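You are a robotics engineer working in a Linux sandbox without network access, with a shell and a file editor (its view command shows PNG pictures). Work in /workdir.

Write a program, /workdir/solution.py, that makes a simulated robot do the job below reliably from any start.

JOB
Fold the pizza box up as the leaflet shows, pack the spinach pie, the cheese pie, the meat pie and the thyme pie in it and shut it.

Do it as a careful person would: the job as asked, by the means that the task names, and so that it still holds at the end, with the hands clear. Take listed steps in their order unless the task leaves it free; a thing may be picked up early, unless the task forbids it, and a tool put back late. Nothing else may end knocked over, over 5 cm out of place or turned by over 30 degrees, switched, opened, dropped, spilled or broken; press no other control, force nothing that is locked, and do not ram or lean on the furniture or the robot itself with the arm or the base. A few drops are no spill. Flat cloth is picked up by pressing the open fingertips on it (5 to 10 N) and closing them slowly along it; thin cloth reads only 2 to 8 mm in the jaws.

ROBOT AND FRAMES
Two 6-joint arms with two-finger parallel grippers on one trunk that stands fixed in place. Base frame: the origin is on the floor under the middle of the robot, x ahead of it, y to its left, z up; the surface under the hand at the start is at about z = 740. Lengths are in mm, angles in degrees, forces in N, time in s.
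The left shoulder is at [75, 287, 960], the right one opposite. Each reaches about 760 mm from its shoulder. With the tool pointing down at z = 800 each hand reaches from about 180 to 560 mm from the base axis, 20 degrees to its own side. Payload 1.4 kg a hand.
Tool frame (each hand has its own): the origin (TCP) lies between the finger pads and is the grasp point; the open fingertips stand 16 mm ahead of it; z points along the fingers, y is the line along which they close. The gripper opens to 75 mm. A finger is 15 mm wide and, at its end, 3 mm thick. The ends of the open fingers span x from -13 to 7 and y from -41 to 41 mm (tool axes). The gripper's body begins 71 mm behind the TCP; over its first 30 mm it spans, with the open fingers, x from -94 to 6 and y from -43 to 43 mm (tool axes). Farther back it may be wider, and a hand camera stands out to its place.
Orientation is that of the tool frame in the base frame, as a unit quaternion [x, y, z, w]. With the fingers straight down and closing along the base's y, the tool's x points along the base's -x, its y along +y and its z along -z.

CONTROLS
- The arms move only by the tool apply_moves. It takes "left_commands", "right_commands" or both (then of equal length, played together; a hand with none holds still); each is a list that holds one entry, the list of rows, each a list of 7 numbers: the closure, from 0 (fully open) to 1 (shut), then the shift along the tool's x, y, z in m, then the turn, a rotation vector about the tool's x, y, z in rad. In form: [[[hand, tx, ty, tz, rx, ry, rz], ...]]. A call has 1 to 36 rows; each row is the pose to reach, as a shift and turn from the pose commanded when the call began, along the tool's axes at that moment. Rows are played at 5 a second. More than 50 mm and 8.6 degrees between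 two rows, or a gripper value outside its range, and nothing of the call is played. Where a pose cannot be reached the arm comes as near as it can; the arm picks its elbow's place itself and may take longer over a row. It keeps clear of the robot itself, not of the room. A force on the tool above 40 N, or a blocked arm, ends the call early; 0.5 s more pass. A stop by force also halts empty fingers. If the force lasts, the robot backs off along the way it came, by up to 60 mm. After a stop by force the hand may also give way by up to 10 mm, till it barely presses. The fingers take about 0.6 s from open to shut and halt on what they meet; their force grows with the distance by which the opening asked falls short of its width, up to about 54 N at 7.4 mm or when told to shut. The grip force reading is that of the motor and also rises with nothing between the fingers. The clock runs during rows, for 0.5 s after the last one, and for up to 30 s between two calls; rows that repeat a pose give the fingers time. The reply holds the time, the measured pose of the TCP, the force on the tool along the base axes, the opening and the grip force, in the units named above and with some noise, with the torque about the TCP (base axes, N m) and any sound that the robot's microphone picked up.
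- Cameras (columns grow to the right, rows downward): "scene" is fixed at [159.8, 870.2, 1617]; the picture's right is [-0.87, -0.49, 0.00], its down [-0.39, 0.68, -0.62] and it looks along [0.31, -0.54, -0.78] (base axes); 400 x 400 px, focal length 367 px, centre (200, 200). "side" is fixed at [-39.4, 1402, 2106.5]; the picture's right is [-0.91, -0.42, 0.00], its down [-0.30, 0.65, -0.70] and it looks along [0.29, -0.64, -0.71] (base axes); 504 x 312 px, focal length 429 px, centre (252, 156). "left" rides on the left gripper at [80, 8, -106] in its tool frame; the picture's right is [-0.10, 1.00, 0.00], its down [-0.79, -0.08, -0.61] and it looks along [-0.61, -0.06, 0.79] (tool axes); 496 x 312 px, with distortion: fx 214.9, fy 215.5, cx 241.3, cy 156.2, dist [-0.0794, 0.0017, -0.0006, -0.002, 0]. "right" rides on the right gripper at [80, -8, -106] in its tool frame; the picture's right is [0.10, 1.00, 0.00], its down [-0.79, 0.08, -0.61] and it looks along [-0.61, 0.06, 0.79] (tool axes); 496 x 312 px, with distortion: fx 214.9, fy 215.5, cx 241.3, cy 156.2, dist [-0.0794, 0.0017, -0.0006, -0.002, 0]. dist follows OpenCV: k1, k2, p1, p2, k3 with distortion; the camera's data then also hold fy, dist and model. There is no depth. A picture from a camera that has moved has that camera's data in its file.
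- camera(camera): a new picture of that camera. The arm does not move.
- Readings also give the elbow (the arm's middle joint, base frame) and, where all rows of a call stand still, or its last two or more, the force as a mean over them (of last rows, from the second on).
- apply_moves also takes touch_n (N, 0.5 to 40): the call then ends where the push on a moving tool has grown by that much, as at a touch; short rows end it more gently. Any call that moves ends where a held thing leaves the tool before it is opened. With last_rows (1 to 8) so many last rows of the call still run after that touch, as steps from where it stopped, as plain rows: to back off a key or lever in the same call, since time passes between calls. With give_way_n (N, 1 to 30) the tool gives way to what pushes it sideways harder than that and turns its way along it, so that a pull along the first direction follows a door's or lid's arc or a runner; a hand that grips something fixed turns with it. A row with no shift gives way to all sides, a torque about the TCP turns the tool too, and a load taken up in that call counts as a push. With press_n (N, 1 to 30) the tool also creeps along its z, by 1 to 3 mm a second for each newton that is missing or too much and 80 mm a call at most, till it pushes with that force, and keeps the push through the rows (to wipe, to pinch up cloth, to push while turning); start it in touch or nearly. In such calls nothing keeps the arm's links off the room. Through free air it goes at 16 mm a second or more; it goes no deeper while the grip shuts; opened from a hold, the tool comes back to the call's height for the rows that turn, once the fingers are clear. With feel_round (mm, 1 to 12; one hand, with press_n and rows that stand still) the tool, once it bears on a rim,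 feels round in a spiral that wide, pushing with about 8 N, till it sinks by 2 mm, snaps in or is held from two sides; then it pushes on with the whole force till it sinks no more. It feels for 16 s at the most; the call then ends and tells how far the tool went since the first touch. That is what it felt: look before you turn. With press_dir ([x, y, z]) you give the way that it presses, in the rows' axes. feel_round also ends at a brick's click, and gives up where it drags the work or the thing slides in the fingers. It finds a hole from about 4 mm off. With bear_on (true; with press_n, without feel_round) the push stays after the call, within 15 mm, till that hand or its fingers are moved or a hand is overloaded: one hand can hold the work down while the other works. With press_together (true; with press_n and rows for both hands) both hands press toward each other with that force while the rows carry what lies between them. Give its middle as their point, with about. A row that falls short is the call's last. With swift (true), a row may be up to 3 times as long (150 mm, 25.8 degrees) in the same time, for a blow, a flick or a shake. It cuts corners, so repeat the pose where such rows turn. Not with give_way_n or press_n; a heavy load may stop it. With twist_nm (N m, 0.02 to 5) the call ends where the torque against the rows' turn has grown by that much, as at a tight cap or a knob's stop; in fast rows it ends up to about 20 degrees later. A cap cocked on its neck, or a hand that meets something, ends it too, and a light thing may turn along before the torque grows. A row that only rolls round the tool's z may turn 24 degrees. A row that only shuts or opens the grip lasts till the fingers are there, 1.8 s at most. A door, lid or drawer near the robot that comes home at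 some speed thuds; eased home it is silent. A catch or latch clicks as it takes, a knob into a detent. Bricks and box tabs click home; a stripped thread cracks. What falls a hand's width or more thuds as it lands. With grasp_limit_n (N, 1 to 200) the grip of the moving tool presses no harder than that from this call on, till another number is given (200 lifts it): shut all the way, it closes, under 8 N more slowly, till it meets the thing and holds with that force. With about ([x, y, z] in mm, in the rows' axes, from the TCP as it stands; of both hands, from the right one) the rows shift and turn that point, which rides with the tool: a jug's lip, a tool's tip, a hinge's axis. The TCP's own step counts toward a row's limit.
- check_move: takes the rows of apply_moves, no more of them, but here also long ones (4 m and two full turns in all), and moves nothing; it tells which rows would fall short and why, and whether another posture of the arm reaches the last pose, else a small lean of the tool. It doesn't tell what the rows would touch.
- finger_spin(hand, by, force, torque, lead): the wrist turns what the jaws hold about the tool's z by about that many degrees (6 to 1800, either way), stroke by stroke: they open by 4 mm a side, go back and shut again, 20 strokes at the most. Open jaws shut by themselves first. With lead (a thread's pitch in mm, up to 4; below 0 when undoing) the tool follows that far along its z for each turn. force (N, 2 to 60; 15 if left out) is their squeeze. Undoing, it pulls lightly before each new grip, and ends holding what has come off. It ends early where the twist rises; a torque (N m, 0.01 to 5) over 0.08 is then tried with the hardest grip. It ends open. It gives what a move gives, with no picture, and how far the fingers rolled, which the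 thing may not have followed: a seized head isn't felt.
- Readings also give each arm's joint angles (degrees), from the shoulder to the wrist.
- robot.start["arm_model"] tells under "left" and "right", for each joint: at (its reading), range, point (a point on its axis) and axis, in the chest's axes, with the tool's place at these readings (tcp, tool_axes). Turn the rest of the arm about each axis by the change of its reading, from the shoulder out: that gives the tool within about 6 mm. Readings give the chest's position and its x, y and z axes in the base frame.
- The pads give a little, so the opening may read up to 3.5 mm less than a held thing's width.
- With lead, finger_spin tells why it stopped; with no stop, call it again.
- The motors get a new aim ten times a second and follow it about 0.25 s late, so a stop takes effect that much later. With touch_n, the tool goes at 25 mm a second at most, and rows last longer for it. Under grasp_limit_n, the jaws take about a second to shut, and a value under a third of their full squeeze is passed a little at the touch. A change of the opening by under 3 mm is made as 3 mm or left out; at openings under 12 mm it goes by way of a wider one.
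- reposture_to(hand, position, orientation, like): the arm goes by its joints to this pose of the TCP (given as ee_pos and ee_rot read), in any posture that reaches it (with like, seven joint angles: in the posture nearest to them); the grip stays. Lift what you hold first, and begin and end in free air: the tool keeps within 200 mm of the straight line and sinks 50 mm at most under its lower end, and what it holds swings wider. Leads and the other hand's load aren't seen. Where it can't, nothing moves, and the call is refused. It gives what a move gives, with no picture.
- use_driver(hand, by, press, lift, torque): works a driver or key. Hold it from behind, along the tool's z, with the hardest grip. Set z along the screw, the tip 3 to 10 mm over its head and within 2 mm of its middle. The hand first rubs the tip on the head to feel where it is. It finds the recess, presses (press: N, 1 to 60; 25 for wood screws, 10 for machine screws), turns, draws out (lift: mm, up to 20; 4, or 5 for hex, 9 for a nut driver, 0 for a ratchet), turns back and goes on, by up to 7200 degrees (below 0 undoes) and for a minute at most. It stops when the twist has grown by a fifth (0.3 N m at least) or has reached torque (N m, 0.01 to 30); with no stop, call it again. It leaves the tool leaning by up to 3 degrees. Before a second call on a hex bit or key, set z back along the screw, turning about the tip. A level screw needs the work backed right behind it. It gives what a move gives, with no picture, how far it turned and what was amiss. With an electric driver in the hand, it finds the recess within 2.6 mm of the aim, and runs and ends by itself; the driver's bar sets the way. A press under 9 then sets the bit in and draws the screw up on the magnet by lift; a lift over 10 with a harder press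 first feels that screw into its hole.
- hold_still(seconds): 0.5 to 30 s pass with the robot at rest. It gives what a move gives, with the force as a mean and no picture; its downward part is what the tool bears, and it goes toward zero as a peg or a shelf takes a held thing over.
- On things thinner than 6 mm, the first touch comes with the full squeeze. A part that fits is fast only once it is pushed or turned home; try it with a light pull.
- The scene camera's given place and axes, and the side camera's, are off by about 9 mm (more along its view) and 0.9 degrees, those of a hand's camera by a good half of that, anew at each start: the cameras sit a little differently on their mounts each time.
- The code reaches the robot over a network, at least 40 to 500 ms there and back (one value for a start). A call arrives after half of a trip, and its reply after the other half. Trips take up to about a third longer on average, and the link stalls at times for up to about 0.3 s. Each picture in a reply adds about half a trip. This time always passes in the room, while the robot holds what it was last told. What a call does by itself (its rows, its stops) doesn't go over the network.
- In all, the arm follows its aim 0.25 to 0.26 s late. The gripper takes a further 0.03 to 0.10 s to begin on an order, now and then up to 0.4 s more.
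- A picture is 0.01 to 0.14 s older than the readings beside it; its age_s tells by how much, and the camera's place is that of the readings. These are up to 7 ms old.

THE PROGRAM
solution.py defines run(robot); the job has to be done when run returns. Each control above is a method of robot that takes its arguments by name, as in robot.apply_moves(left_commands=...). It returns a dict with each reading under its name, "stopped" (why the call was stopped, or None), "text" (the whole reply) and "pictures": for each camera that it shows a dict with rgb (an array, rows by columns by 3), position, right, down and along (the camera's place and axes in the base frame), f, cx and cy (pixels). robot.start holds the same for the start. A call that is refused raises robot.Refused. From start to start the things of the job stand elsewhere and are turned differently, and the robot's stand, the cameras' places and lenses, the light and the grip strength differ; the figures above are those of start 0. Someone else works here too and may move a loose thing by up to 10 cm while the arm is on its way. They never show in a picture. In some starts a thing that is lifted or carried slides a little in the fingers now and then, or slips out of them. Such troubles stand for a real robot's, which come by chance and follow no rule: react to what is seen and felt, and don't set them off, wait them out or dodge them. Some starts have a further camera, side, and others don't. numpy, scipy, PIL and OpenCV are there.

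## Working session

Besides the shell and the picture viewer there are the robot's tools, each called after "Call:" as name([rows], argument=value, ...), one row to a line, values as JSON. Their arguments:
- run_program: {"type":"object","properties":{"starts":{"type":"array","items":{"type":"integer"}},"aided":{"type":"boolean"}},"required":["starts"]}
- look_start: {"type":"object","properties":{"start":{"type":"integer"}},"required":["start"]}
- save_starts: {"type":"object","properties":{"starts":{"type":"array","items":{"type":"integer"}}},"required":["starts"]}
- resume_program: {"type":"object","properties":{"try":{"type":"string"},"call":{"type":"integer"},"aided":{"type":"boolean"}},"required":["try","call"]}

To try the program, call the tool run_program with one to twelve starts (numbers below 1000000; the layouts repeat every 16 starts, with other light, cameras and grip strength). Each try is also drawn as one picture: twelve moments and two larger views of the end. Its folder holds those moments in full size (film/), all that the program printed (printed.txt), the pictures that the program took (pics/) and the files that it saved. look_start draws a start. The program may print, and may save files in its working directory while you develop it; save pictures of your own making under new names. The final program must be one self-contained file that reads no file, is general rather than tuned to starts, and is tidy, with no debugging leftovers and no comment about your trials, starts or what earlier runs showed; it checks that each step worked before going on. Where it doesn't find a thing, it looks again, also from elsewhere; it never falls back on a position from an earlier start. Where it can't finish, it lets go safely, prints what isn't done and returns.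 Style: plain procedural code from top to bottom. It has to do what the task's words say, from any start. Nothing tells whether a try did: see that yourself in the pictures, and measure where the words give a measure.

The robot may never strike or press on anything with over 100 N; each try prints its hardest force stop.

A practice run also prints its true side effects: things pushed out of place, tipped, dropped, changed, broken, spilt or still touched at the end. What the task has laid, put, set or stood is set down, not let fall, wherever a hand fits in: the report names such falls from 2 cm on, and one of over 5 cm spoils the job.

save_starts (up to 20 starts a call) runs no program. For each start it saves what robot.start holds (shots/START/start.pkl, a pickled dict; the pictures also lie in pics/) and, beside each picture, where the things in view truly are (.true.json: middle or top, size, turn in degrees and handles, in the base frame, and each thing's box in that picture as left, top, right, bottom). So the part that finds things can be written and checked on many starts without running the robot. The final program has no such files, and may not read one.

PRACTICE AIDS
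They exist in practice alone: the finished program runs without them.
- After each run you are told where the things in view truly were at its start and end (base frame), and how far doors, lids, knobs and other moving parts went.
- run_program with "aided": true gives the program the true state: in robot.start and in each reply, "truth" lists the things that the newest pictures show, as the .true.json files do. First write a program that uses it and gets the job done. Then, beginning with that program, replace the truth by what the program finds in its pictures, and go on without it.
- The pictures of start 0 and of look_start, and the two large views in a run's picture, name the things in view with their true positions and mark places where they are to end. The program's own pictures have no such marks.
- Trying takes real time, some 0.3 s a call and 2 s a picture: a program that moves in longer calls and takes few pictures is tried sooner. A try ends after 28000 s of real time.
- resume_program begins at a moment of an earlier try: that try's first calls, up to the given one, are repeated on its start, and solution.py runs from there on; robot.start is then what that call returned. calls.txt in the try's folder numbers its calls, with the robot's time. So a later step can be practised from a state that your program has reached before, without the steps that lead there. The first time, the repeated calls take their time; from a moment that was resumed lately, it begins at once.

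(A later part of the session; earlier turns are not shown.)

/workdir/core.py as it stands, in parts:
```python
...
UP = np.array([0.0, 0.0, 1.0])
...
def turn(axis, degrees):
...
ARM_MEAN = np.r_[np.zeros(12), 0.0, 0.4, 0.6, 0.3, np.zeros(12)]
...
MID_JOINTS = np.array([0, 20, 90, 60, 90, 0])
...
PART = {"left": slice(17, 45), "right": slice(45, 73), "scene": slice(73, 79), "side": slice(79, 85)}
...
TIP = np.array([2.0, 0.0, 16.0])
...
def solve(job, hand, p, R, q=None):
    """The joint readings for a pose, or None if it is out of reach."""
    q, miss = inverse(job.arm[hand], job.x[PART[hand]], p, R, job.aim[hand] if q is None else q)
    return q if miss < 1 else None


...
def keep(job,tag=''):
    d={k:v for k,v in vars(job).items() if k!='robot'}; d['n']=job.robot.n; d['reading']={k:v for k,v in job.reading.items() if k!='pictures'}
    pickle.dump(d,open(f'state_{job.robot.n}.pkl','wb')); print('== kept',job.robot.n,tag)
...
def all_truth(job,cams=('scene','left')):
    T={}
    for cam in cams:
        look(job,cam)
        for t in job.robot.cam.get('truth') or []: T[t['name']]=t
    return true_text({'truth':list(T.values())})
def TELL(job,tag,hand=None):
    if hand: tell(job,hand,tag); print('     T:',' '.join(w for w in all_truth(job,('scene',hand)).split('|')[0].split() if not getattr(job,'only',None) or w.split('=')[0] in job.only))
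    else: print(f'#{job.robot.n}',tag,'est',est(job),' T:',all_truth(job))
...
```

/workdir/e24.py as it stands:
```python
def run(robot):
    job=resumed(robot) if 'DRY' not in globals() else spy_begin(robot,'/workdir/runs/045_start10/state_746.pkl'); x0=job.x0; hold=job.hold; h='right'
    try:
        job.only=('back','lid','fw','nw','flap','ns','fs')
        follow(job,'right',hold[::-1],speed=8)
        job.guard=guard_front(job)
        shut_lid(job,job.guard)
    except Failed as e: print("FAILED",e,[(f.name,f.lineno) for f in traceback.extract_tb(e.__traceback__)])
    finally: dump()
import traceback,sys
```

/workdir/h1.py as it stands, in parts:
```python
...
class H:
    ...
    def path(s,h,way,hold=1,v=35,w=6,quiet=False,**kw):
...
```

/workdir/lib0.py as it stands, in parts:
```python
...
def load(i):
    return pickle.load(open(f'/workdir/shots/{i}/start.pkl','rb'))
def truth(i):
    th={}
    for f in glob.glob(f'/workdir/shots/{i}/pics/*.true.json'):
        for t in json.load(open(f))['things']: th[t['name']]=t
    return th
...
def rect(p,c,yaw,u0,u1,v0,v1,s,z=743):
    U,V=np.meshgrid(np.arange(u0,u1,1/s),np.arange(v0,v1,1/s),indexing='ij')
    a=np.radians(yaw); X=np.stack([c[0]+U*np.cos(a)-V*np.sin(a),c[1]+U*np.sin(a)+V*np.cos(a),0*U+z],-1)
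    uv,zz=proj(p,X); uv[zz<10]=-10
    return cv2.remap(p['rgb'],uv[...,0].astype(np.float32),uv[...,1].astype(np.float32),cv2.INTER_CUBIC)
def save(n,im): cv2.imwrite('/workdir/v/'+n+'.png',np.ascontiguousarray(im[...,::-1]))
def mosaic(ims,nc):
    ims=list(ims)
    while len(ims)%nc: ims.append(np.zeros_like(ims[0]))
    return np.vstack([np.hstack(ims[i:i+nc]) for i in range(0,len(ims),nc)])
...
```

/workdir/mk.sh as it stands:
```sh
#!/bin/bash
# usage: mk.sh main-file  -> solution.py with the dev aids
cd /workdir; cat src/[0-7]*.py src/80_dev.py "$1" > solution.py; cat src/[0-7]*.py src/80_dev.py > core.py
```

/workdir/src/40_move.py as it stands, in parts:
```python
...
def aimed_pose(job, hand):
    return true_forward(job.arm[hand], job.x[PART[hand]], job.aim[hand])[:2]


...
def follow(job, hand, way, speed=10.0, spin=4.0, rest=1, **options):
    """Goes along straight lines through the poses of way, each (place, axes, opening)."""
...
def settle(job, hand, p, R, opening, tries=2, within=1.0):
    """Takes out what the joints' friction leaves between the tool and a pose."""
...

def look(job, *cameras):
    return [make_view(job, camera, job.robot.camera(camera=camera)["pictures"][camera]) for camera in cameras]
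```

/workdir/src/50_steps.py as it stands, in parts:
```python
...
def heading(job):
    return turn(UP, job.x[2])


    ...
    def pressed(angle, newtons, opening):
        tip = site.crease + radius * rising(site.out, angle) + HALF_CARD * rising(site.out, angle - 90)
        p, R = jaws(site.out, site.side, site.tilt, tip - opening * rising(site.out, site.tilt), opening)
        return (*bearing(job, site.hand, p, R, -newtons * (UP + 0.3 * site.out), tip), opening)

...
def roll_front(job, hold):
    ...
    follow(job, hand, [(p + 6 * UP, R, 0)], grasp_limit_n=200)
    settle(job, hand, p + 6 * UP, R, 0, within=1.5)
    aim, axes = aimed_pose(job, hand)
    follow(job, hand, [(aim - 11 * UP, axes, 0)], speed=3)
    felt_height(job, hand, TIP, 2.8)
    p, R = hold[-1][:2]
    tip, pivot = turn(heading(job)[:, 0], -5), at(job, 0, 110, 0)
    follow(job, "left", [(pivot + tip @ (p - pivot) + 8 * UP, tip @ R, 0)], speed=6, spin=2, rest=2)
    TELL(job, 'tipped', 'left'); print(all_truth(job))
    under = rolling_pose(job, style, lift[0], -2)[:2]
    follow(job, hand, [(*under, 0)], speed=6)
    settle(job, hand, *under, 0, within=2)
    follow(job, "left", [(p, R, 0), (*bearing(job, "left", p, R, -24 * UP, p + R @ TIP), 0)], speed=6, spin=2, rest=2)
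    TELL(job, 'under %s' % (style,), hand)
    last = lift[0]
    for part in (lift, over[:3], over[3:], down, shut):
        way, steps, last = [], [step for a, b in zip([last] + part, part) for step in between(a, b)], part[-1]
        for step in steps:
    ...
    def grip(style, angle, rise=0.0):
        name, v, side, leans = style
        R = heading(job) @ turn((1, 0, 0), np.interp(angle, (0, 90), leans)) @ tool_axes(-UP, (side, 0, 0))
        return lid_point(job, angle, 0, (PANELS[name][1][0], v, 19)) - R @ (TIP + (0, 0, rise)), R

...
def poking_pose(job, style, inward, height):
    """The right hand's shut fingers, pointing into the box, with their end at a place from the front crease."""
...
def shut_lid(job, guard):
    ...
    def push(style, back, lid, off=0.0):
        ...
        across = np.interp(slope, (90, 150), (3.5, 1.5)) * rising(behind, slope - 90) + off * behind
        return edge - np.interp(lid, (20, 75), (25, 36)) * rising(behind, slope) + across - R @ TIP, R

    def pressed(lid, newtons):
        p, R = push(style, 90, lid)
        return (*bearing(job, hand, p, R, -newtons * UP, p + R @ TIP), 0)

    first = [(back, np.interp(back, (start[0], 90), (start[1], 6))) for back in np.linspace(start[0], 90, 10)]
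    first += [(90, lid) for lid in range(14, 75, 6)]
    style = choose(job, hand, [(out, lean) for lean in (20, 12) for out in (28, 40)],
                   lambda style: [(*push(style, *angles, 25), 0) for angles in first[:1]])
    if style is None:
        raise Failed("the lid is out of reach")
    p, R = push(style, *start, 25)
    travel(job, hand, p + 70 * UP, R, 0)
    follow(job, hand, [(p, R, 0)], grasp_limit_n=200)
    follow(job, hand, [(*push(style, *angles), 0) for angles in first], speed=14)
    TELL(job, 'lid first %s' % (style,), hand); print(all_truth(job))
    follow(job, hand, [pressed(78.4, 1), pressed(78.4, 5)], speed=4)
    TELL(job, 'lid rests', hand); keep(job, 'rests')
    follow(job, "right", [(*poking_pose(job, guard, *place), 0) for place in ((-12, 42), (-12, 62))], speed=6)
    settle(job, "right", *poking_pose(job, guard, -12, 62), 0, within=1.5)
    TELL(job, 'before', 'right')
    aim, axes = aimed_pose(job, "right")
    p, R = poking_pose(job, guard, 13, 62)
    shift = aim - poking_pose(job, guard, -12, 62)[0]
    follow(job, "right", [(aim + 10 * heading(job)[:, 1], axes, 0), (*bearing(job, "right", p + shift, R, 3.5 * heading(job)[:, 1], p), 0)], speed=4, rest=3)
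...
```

```bash
cd /workdir
python3 - <<'EOF'
s=open('src/50_steps.py').read()
a=s.index('    follow(job, hand, [pressed(78.4, 1)'); b=s.index('    print(all_truth(job))\n    for lid in (85')
new='''    settle(job, hand, *push(style, 90, 73.5), 0, within=1.5)
    TELL(job, 'lid 73.5', hand); keep(job, 'rests')
    follow(job, "right", [(*poking_pose(job, guard, *place), 0) for place in ((-12, 42), (-12, 74))], speed=8)
    settle(job, "right", *poking_pose(job, guard, -12, 74), 0, within=1.5)
    TELL(job, 'before', 'right')
    nudge(job, "right", 27 * heading(job)[:, 1])
    settle(job, "right", *poking_pose(job, guard, 15, 74), 0, tries=1, within=2)
    TELL(job, 'poked', 'right')
    nudge(job, hand, push(style, 90, 76)[0] - push(style, 90, 73.5)[0])
    TELL(job, 'lid 76', hand)
    nudge(job, "right", -9 * UP - 2 * heading(job)[:, 1])
    TELL(job, 'poke down', 'right')
    nudge(job, hand, push(style, 90, 80)[0] - push(style, 90, 76)[0])
    TELL(job, 'lid in', hand)
    follow(job, "right", [(*poking_pose(job, guard, *place), 0) for place in ((-15, 66), (-50, 85))], speed=8)
'''
s=s[:a]+new+s[b:]
s=s.replace("for lid in range(14, 75, 6)]","for lid in (*range(14, 70, 6), 73.5)]")
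open('src/50_steps.py','w').write(s)
s=open('src/40_move.py').read()
s=s.replace('''def look(job''','''def nudge(job, hand, step, **options):
    """Shifts the commanded pose slowly, keeping whatever it makes up for."""
    p, R = aimed_pose(job, hand)
    return follow(job, hand, [(p + step, R, job.grip[hand])], speed=4, **options)


def look(job''')
open('src/40_move.py','w').write(s)
EOF
./mk.sh e24.py; python3 dry.py 10 -v -w 2>&1 | cut -c1-200 | tail -40
```

```text
10 dry ok, seconds 56.0 cpu 0
20
20
```

Call:
resume_program(try="045_start10", call=746, aided=true)

```text
start 10: the program ran to its end; ended at 941 s after 85 calls; force stops 0; side effects: none; picture: runs/049_start10/film.png
truly, at the start (base frame, mm): pizza box middle [417.0, 198.0, 741.0], turned 7.0 degrees; spinach pie middle [574.0, -129.0, 754.0], turned -25.0 degrees; pizza box inside top [416.0, 199.0, 743.0], turned 7.0 degrees; cheese pie middle [683.0, -93.0, 753.0], turned 147.0 degrees; meat pie middle [640.0, -171.0, 753.0], turned -34.0 degrees; thyme pie middle [615.0, -55.0, 753.0], turned -21.0 degrees; pizza box left side middle [294.0, 183.0, 741.0], turned to 0.0 degrees (shut 90.0, open 0.0); pizza box left front ear middle [310.0, 56.0, 741.0], turned to -0.0 degrees (shut 90.0, open 0.0); pizza box front wall middle [432.0, 70.0, 741.0], turned to -0.0 degrees (shut 90.0, open 0.0); pizza box wall top middle [436.0, 41.0, 741.0], turned to -0.0 degrees (shut 90.0, open 0.0); pizza box left back ear middle [279.0, 309.0, 741.0], turned to 0.0 degrees (shut 90.0, open 0.0); pizza box back wall middle [401.0, 325.0, 741.0], turned to -0.0 degrees (shut 90.0, open 0.0); pizza box inner wall middle [439.0, 12.0, 741.0], turned to 0.0 degrees (shut 90.0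, open 0.0); pizza box right side middle [539.0, 213.0, 741.0], turned to 0.0 degrees (shut 90.0, open 0.0); red tin middle [460.0, -680.0, 760.0], turned -96.0 degrees; pizza box right front ear middle [554.0, 86.0, 741.0], turned to -0.0 degrees (shut 90.0, open 0.0)
truly, at the end (base frame, mm): pizza box middle [405.0, 112.0, 741.0], turned 3.0 degrees; spinach pie middle [574.0, -129.0, 754.0], turned -25.0 degrees; cheese pie middle [683.0, -93.0, 753.0], turned 147.0 degrees; meat pie middle [640.0, -171.0, 753.0], turned -34.0 degrees; thyme pie middle [615.0, -55.0, 753.0], turned -21.0 degrees; pizza box wall top middle [410.0, 14.0, 795.0], turned to 81.3 degrees (shut 90.0, open 0.0); pizza box front wall middle [411.0, 11.0, 768.0], turned to 89.5 degrees (shut 90.0, open 0.0); pizza box inner wall middle [410.0, 18.0, 769.0], turned to 97.9 degrees (shut 90.0, open 0.0); pizza box lid flap middle [410.0, 22.0, 775.0], turned to 87.9 degrees (shut 90.0, open 0.0); pizza box left front ear middle [343.0, 10.0, 768.0], turned to 89.6 degrees (shut 90.0, open 0.0); pizza box lid middle [404.0, 119.0, 796.0], turned to 91.8 degrees (shut 90.0, open 0.0); pizza box right lid wing middle [497.0, 121.0, 775.0], turned to 88.1 degrees (shut 90.0, open 0.0); pizza box left lid wing middle [312.0, 110.0, 775.0], turned to 89.4 degrees (shut 90.0, open 0.0); pizza box right side middle [501.0, 118.0, 768.0], turned to 89.6 degrees (shut 90.0, open 0.0); pizza box left side middle [308.0, 107.0, 768.0], turned to 89.6 degrees (shut 90.0, open 0.0); pizza box back wall middle [399.0, 215.0, 768.0], turned to 87.6 degrees (shut 90.0, open 0.0)
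truly, parts that move: pizza box left side turns from 90 (shut) to 0 (open) degrees: 0 at the start, 0 to 89.6 on the way, 89.6 at the end; pizza box left front ear turns from 90 (shut) to 0 (open) degrees: -0 at the start, -0 to 89.6 on the way, 89.6 at the end; pizza box front wall turns from 90 (shut) to 0 (open) degrees: -0 at the start, -0 to 89.5 on the way, 89.5 at the end; pizza box wall top turns from 90 (shut) to 0 (open) degrees: -0 at the start, -0 to 81.3 on the way, 81.3 at the end; pizza box left back ear turns from 90 (shut) to 0 (open) degrees: 0 at the start, 0 to 84.9 on the way, 84.8 at the end; pizza box back wall turns from 90 (shut) to 0 (open) degrees: -0 at the start, -0 to 90.5 on the way, 87.6 at the end; pizza box inner wall turns from 90 (shut) to 0 (open) degrees: 0 at the start, 0 to 97.9 on the way, 97.9 at the end; pizza box right side turns from 90 (shut) to 0 (open) degrees: 0 at the start, 0 to 89.6 on the way, 89.6 at the end
.0, 741.0] 3.0 tilt 0
#775 lid 73.5 tips [  0.6 -50.9 103. ] [  0.6 -50.9 103. ] lag [ 0.7 -0.4  3.7] [-0.6 -0.3  0.3] F [0.2 1.  1.5] op 0.0 44.8
     T: flap=88.0 lid=72.9 fw=88.2 nw=89.4 fs=88.8 ns=89.5 back=90.5
== kept 777 rests
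#783 before tips [   1.2 -113.2   75.6] [   1.2 -113.2   75.6] lag [ -4.6  -2.8 -13.3] [-1.6  1.5 -0.1] F [ 0.1  1.3 -1.2] op 0.0 2.3
     T: flap=88.0 lid=72.9 fw=88.2 nw=89.4 fs=88.8 ns=89.5 back=90.4
#789 poked tips [  0.4 -86.4  76.6] [  0.4 -86.4  76.6] lag [-3.1 -5.7 -8. ] [-1.5  0.6 -0.1] F [-1.8 -1.2  0.7] op 0.0 2.0
     T: flap=101.7 lid=75.7 fw=88.2 nw=89.4 fs=88.8 ns=89.5 back=88.1
#793 lid 76 tips [  0.8 -51.4  97.5] [  0.8 -51.4  97.5] lag [0.9 0.7 4.9] [-0.3 -0.4  0.3] F [0.4 0.6 0.5] op 0.0 44.5
     T: flap=101.4 lid=77.8 fw=88.2 nw=89.4 fs=88.8 ns=89.5
#797 poke down tips [ -0.6 -87.   67.8] [ -0.6 -87.   67.8] lag [-4.  -4.2 -7.9] [-1.7  1.  -0.1] F [-1.2 -0.1  0.5] op 0.0 2.4
     T: flap=101.1 lid=77.8 fw=88.2 nw=89.4 fs=88.8 ns=89.5 back=87.9
#801 lid in tips [  0.8 -53.3  86.2] [  0.8 -53.3  86.2] lag [1.  1.2 4.4] [-0.2 -0.3  0.3] F [-0.2 -0.3  0.4] op 0.0 44.9
     T: flap=100.5 lid=82.1 fw=88.2 nw=89.4 fs=88.8 ns=89.5 back=87.8
flap=92.8 lid=82.1 top=81.3 inner=97.9 front=89.5 nfe=89.6 fw=88.1 nw=89.4 fs=88.8 ns=89.5 back=87.8 | [405.0, 112.0, 741.0] 3.0 tilt 0
#809 lid 85 tips [ -1.  -52.7  68.4] [ -1.  -52.7  68.4] lag [ 4.  -1.3  6.1] [-0.6 -0.7  0.1] F [ 0.4 -0.8  0.6] op 0.0 44.3
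     T: flap=90.1 lid=88.7 fw=88.1 nw=89.4 fs=88.9 ns=89.5 back=87.5
#813 lid 88 tips [ -1.  -52.9  59.6] [ -1.  -52.9  59.6] lag [ 4.1 -0.9  5.6] [-0.7 -0.8  0.1] F [0.5 1.4 1.5] op 0.0 44.1
     T: flap=88.0 lid=91.8 fw=88.1 nw=89.4 fs=89.2 ns=89.5 back=87.6
#817 lid 90 tips [ -1.2 -53.2  54.4] [ -1.2 -53.2  54.4] lag [ 4.  -1.1  5.9] [-0.6 -0.8  0. ] F [-0.  -0.1  0.9] op 0.0 45.2
     T: flap=88.0 lid=93.5 fw=88.1 nw=89.4 fs=89.5 ns=89.5 back=87.7
#821 pressed tips [ -1.8 -51.5  50.8] [ -1.8 -51.5  50.8] lag [ 23.3 -19.5  32.8] [-5.1 -5.   0.4] F [-0.   0.8 11.8] op 0.0 44.5
     T: flap=87.9 lid=94.0 fw=88.1 nw=89.4 fs=89.6 ns=89.6 back=87.9
#825 eased tips [ -0.5 -55.5  61.4] [ -0.5 -55.5  61.4] lag [-0.3  1.8 -4.1] [0.6 0.6 0.2] F [-0.2  0.1 -0.8] op 0.0 44.7
     T: flap=87.9 lid=91.8 fw=88.1 nw=89.4 fs=89.6 ns=89.6 back=87.6
#829 left tips [  0.1 -56.  133. ] [  0.1 -56.  133. ] lag [ 0.1  1.4 -4.4] [0.4 0.3 0.3] F [ 0.   0.1 -0.5] op 0.0 44.9
     T: flap=87.9 lid=91.8 fw=88.1 nw=89.4 fs=89.6 ns=89.6 back=87.6
```

```bash
cd /workdir
grep -n "heard\|#7[5-7]" runs/049_start10/printed.txt | cut -c1-200; cp src/50_steps.py /tmp/50_run49.py; mkdir -p bak; cp -r src bak/src_run49
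```

```text
2:#759 guard (0, 1, 62, 10) tips [   1.8 -106.2   45.8] [   1.8 -106.2   45.8] lag [-4.4 -4.6 -7.9] [-1.3  0.9  0.4] F [-0.2 -0.1  0.5] op 0.0 2.2
4:#769 lid first (28, 20) tips [  0.2 -50.5 106. ] [  0.2 -50.5 106. ] lag [0.2 0.1 3.3] [-0.7 -0.2  0.2] F [-0.2  0.6  0.5] op 0.0 43.9
7:#775 lid 73.5 tips [  0.6 -50.9 103. ] [  0.6 -50.9 103. ] lag [ 0.7 -0.4  3.7] [-0.6 -0.3  0.3] F [0.2 1.  1.5] op 0.0 44.8
```

View /workdir/runs/049_start10/film.png

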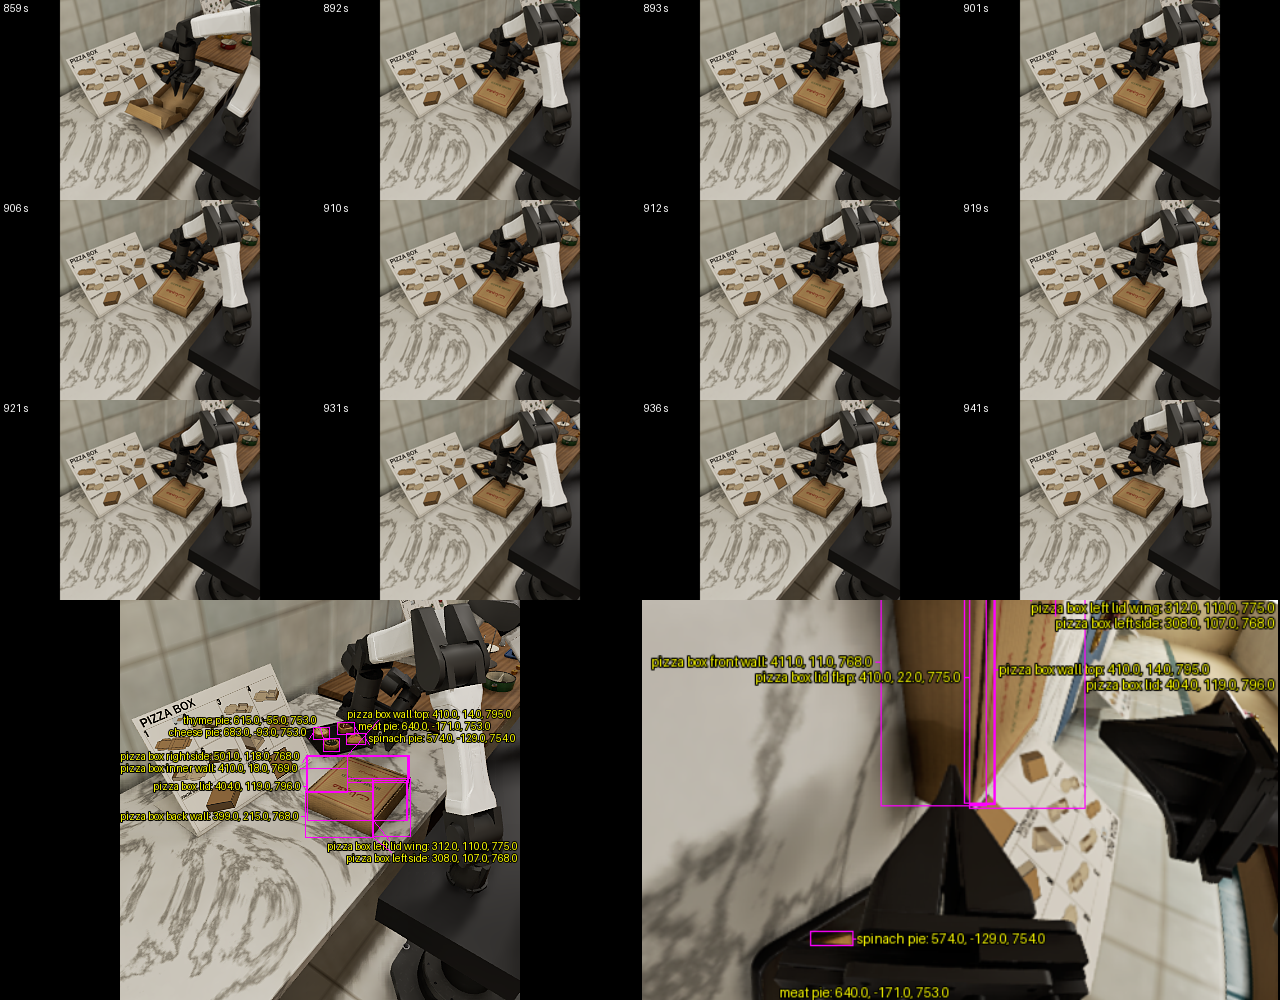

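```bash
cd /workdir && cat lib0.py && ls shots | tr '\n' ' ' && python3 - <<'EOF'
import lib0,numpy as np
for s in range(16):
    T=lib0.truth(s)
    print(s,'box',T['pizza box']['centre'][:2],T['pizza box']['yaw'],' '.join(f"{n[:6]}{[int(x) for x in t['centre'][:2]]}{t['yaw']:.0f}" for n,t in T.items() if not n.startswith('pizza box')))
T=lib0.truth(0)
for n,t in T.items():
    if not n.startswith('pizza box '): print(t)
EOF
```

```text
import numpy as np, pickle, json, glob
from scipy.spatial.transform import Rotation as Rot
def load(i):
    return pickle.load(open(f'/workdir/shots/{i}/start.pkl','rb'))
def truth(i):
    th={}
    for f in glob.glob(f'/workdir/shots/{i}/pics/*.true.json'):
        for t in json.load(open(f))['things']: th[t['name']]=t
    return th
def ray(p,u,v):
    return p['along']+p['right']*(u-p['cx'])/p['f']+p['down']*(v-p['cy'])/p['f']
def hit(p,u,v,z):
    d=ray(p,u,v); return p['position']+d*(z-p['position'][2])/d[2]
import cv2
def proj(p,X):
    X=np.asarray(X,float); d=X-p['position']; z=d@p['along']; x=d@p['right']/z; y=d@p['down']/z
    if 'dist' in p:
        k1,k2,p1,p2,k3=p['dist']; r2=np.minimum(x*x+y*y,4); f=1+k1*r2+k2*r2*r2+k3*r2**3
        x,y=x*f+2*p1*x*y+p2*(r2+2*x*x), y*f+p1*(r2+2*y*y)+2*p2*x*y
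    return np.stack([p['cx']+p['f']*x,p['cy']+p.get('fy',p['f'])*y],-1),z
def rect(p,c,yaw,u0,u1,v0,v1,s,z=743):
    U,V=np.meshgrid(np.arange(u0,u1,1/s),np.arange(v0,v1,1/s),indexing='ij')
    a=np.radians(yaw); X=np.stack([c[0]+U*np.cos(a)-V*np.sin(a),c[1]+U*np.sin(a)+V*np.cos(a),0*U+z],-1)
    uv,zz=proj(p,X); uv[zz<10]=-10
    return cv2.remap(p['rgb'],uv[...,0].astype(np.float32),uv[...,1].astype(np.float32),cv2.INTER_CUBIC)
def save(n,im): cv2.imwrite('/workdir/v/'+n+'.png',np.ascontiguousarray(im[...,::-1]))
def mosaic(ims,nc):
    ims=list(ims)
    while len(ims)%nc: ims.append(np.zeros_like(ims[0]))
    return np.vstack([np.hstack(ims[i:i+nc]) for i in range(0,len(ims),nc)])
def log(run): return pickle.load(open(glob.glob(f'/workdir/runs/{run:03d}_*/log.pkl')[0],'rb'))
def logs(run,start): return pickle.load(open(f'/workdir/runs/{run:03d}_start{start}/log.pkl','rb'))
def boxpose(i):
    th=truth(i); from boxm import PANELS
    loc={'pizza box':(0,0),'pizza box inner wall':(0,-187.6),'pizza box wall top':(0,-158.2),'pizza box front wall':(0,-128.3),'pizza box left side':(-123.1,0),'pizza box right side':(123.1,0),'pizza box back wall':(0,128.1),'pizza box left front ear':(-123,-127.6),'pizza box right front ear':(123,-127.6),'pizza box left back ear':(-123,127.5),'pizza box right back ear':(123,127.5)}
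    A=np.array([loc[n] for n in loc if n in th]);B=np.array([th[n]['centre'][:2] for n in loc if n in th])
    a=(A-A.mean(0))@[1,1j];b=(B-B.mean(0))@[1,1j];z=(b*a.conj()).sum();z/=abs(z)
    c=B.mean(0)@[1,1j]-z*(A.mean(0)@[1,1j])
    return dict(x=c.real,y=c.imag,yaw=np.degrees(np.angle(z)))
0 1 10 11 12 13 14 15 2 3 4 5 6 7 8 9 0 box [440.0, 317.0] 1.0 spinac[497, -156]-17 cheese[600, -104]155 meat p[568, -188]-26 thyme [527, -76]-13 red ti[510, -680]-96 green [400, -850]-87
1 box [502.0, 288.0] 18.0 spinac[506, -128]96 cheese[418, -53]-92 meat p[508, -49]87 thyme [421, -130]100 small [464, -90]92
2 box [499.0, 130.0] 15.0 spinac[522, -225]98 cheese[433, -152]-90 meat p[523, -146]89 thyme [438, -230]102
3 box [456.0, 164.0] -1.0 spinac[664, -340]28 cheese[701, -231]-160 meat p[738, -313]19 thyme [630, -262]32 red ti[560, -830]-96
4 box [386.0, 135.0] 20.0 spinac[414, -330]28 cheese[451, -221]-160 meat p[487, -303]19 thyme [380, -252]32 small [434, -278]24
5 box [290.0, 152.0] 6.0 spinac[331, -185]-139 cheese[319, -300]33 meat p[265, -228]-148 thyme [382, -253]-135 small [323, -241]-143
6 box [338.0, 367.0] 17.0 spinac[380, -98]47 cheese[380, 18]-141 meat p[441, -48]38 thyme [323, -35]51 small [382, -42]43
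7 box [378.0, 158.0] -20.0 spinac[419, -172]-114 cheese[457, -281]58 meat p[377, -238]-123 thyme [494, -212]-110
8 box [335.0, 235.0] 23.0 spinac[466, -114]140 cheese[351, -122]-48 meat p[413, -57]131 thyme [407, -176]144
9 box [359.0, 180.0] 1.0 spinac[542, -238]141 cheese[427, -247]-47 meat p[489, -181]132 thyme [484, -300]145 red ti[410, -830]-96
10 box [417.0, 198.0] 7.0 spinac[574, -129]-25 cheese[683, -93]147 meat p[640, -171]-34 thyme [615, -55]-21 red ti[460, -680]-96
11 box [491.0, 208.0] 3.0 spinac[532, -212]84 cheese[462, -120]-104 meat p[551, -135]75 thyme [449, -197]88 red ti[460, -730]-96
12 box [424.0, 150.0] 8.0 spinac[377, -192]-163 cheese[320, -292]9 meat p[300, -205]-172 thyme [396, -275]-159 small [348, -240]-167
13 box [506.0, 153.0] 3.0 spinac[376, -278]-66 cheese[482, -323]106 meat p[398, -353]-75 thyme [456, -249]-62 small [427, -301]-70
14 box [477.0, 48.0] 11.0 spinac[433, -307]-36 cheese[547, -293]136 meat p[489, -361]-45 thyme [488, -242]-32 small [489, -302]-40
15 box [445.0, 303.0] 9.0 spinac[423, -107]-16 cheese[525, -54]156 meat p[495, -139]-25 thyme [452, -28]-12
{'name': 'pizza box', 'centre': [440.0, 317.0, 741.0], 'size': [193.0, 203.0, 3.0], 'yaw': 1.0, 'tilt': 0, 'foot_top_z': [740.0, 743.0], 'box': [308, 86, 416, 170]}
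{'name': 'spinach pie', 'centre': [497.0, -156.0, 754.0], 'size': [67.0, 58.0, 20.0], 'yaw': -17.0, 'tilt': 0, 'foot_top_z': [744.0, 763.0], 'box': [138, 160, 150, 172]}
{'name': 'cheese pie', 'centre': [600.0, -104.0, 753.0], 'size': [52.0, 52.0, 18.0], 'yaw': 155.0, 'tilt': 0, 'foot_top_z': [744.0, 761.0], 'box': [186, 193, 193, 207]}
{'name': 'meat pie', 'centre': [568.0, -188.0, 753.0], 'size': [52.0, 52.0, 18.0], 'yaw': -26.0, 'tilt': 0, 'foot_top_z': [744.0, 762.0]}
{'name': 'thyme pie', 'centre': [527.0, -76.0, 753.0], 'size': [52.0, 52.0, 18.0], 'yaw': -13.0, 'tilt': 0, 'foot_top_z': [744.0, 761.0], 'box': [188, 170, 196, 189]}
{'name': 'red tin', 'centre': [510.0, -680.0, 760.0], 'size': [169.0, 121.0, 40.0], 'yaw': -96.0, 'tilt': 0, 'foot_top_z': [740.0, 780.0], 'box': [-29, 165, 18, 204]}
{'name': 'green tin', 'centre': [400.0, -850.0, 760.0], 'size': [169.0, 121.0, 40.0], 'yaw': -87.0, 'tilt': 0, 'foot_top_z': [740.0, 780.0], 'box': [-71, 140, -38, 179]}
```

```bash
cd /workdir && cat > t_reach.py <<'EOF'
from core import *
import pickle
job=SimpleNamespace(**pickle.load(open('runs/045_start10/state_746.pkl','rb')))
job.x[PART['right']]=ARM_MEAN
print(job.arm['right'].points)
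for yaw in (0,20,45,70):
  for roll,name in ((0,'camera low'),(180,'flare low')):
    row=[]
    for lean in (0,10,20,30,35,40,45,50,60):
        best=0
        for r in range(420,780,6):
            tip=np.array([60+r,-300,748.])
            R=turn(UP,yaw)@turn((0,1,0),-lean)@turn(UP,roll)@np.diag([-1.,1,-1])
            q=solve(job,'right',tip-R@TIP,R,MID_JOINTS*1.)
            if q is not None and q[2]>22: best=r
        row.append(best)
    print(yaw,name,row)
EOF
python3 t_reach.py; python3 - <<'EOF'
import sys; sys.path.insert(0,'/workdir')
import lib0,numpy as np
ims=[]
for s in (5,12,13,14,4,9):
    st=lib0.load(s); T=lib0.truth(s); c=np.mean([t['centre'] for n,t in T.items() if n.endswith(' pie')],0)
    ims.append(lib0.rect(st['pictures']['right'],c,T['spinach pie']['yaw']+8,-130,130,-130,130,1.5,z=757))
lib0.save('pies0',lib0.mosaic(ims,3))
EOF
```

```text
[[  59.8 -299.8  919. ]
 [  76.5 -310.8  959.9]
 [ 168.9 -372.1 1199.5]
 [ 379.1 -511.4 1191.6]
 [ 412.5 -533.6 1117.9]
 [ 379.6 -512.2 1082.3]]
0 camera low [486, 528, 576, 618, 642, 660, 678, 696, 726]
0 flare low [0, 0, 0, 0, 0, 0, 0, 0, 0]
20 camera low [486, 528, 570, 612, 630, 654, 672, 690, 714]
20 flare low [0, 0, 0, 0, 0, 0, 0, 0, 0]
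45 camera low [498, 528, 558, 594, 606, 618, 636, 648, 672]
45 flare low [0, 0, 0, 0, 0, 0, 0, 0, 0]
70 camera low [510, 528, 546, 558, 558, 564, 570, 570, 576]
70 flare low [546, 552, 564, 564, 570, 570, 564, 558, 546]
```

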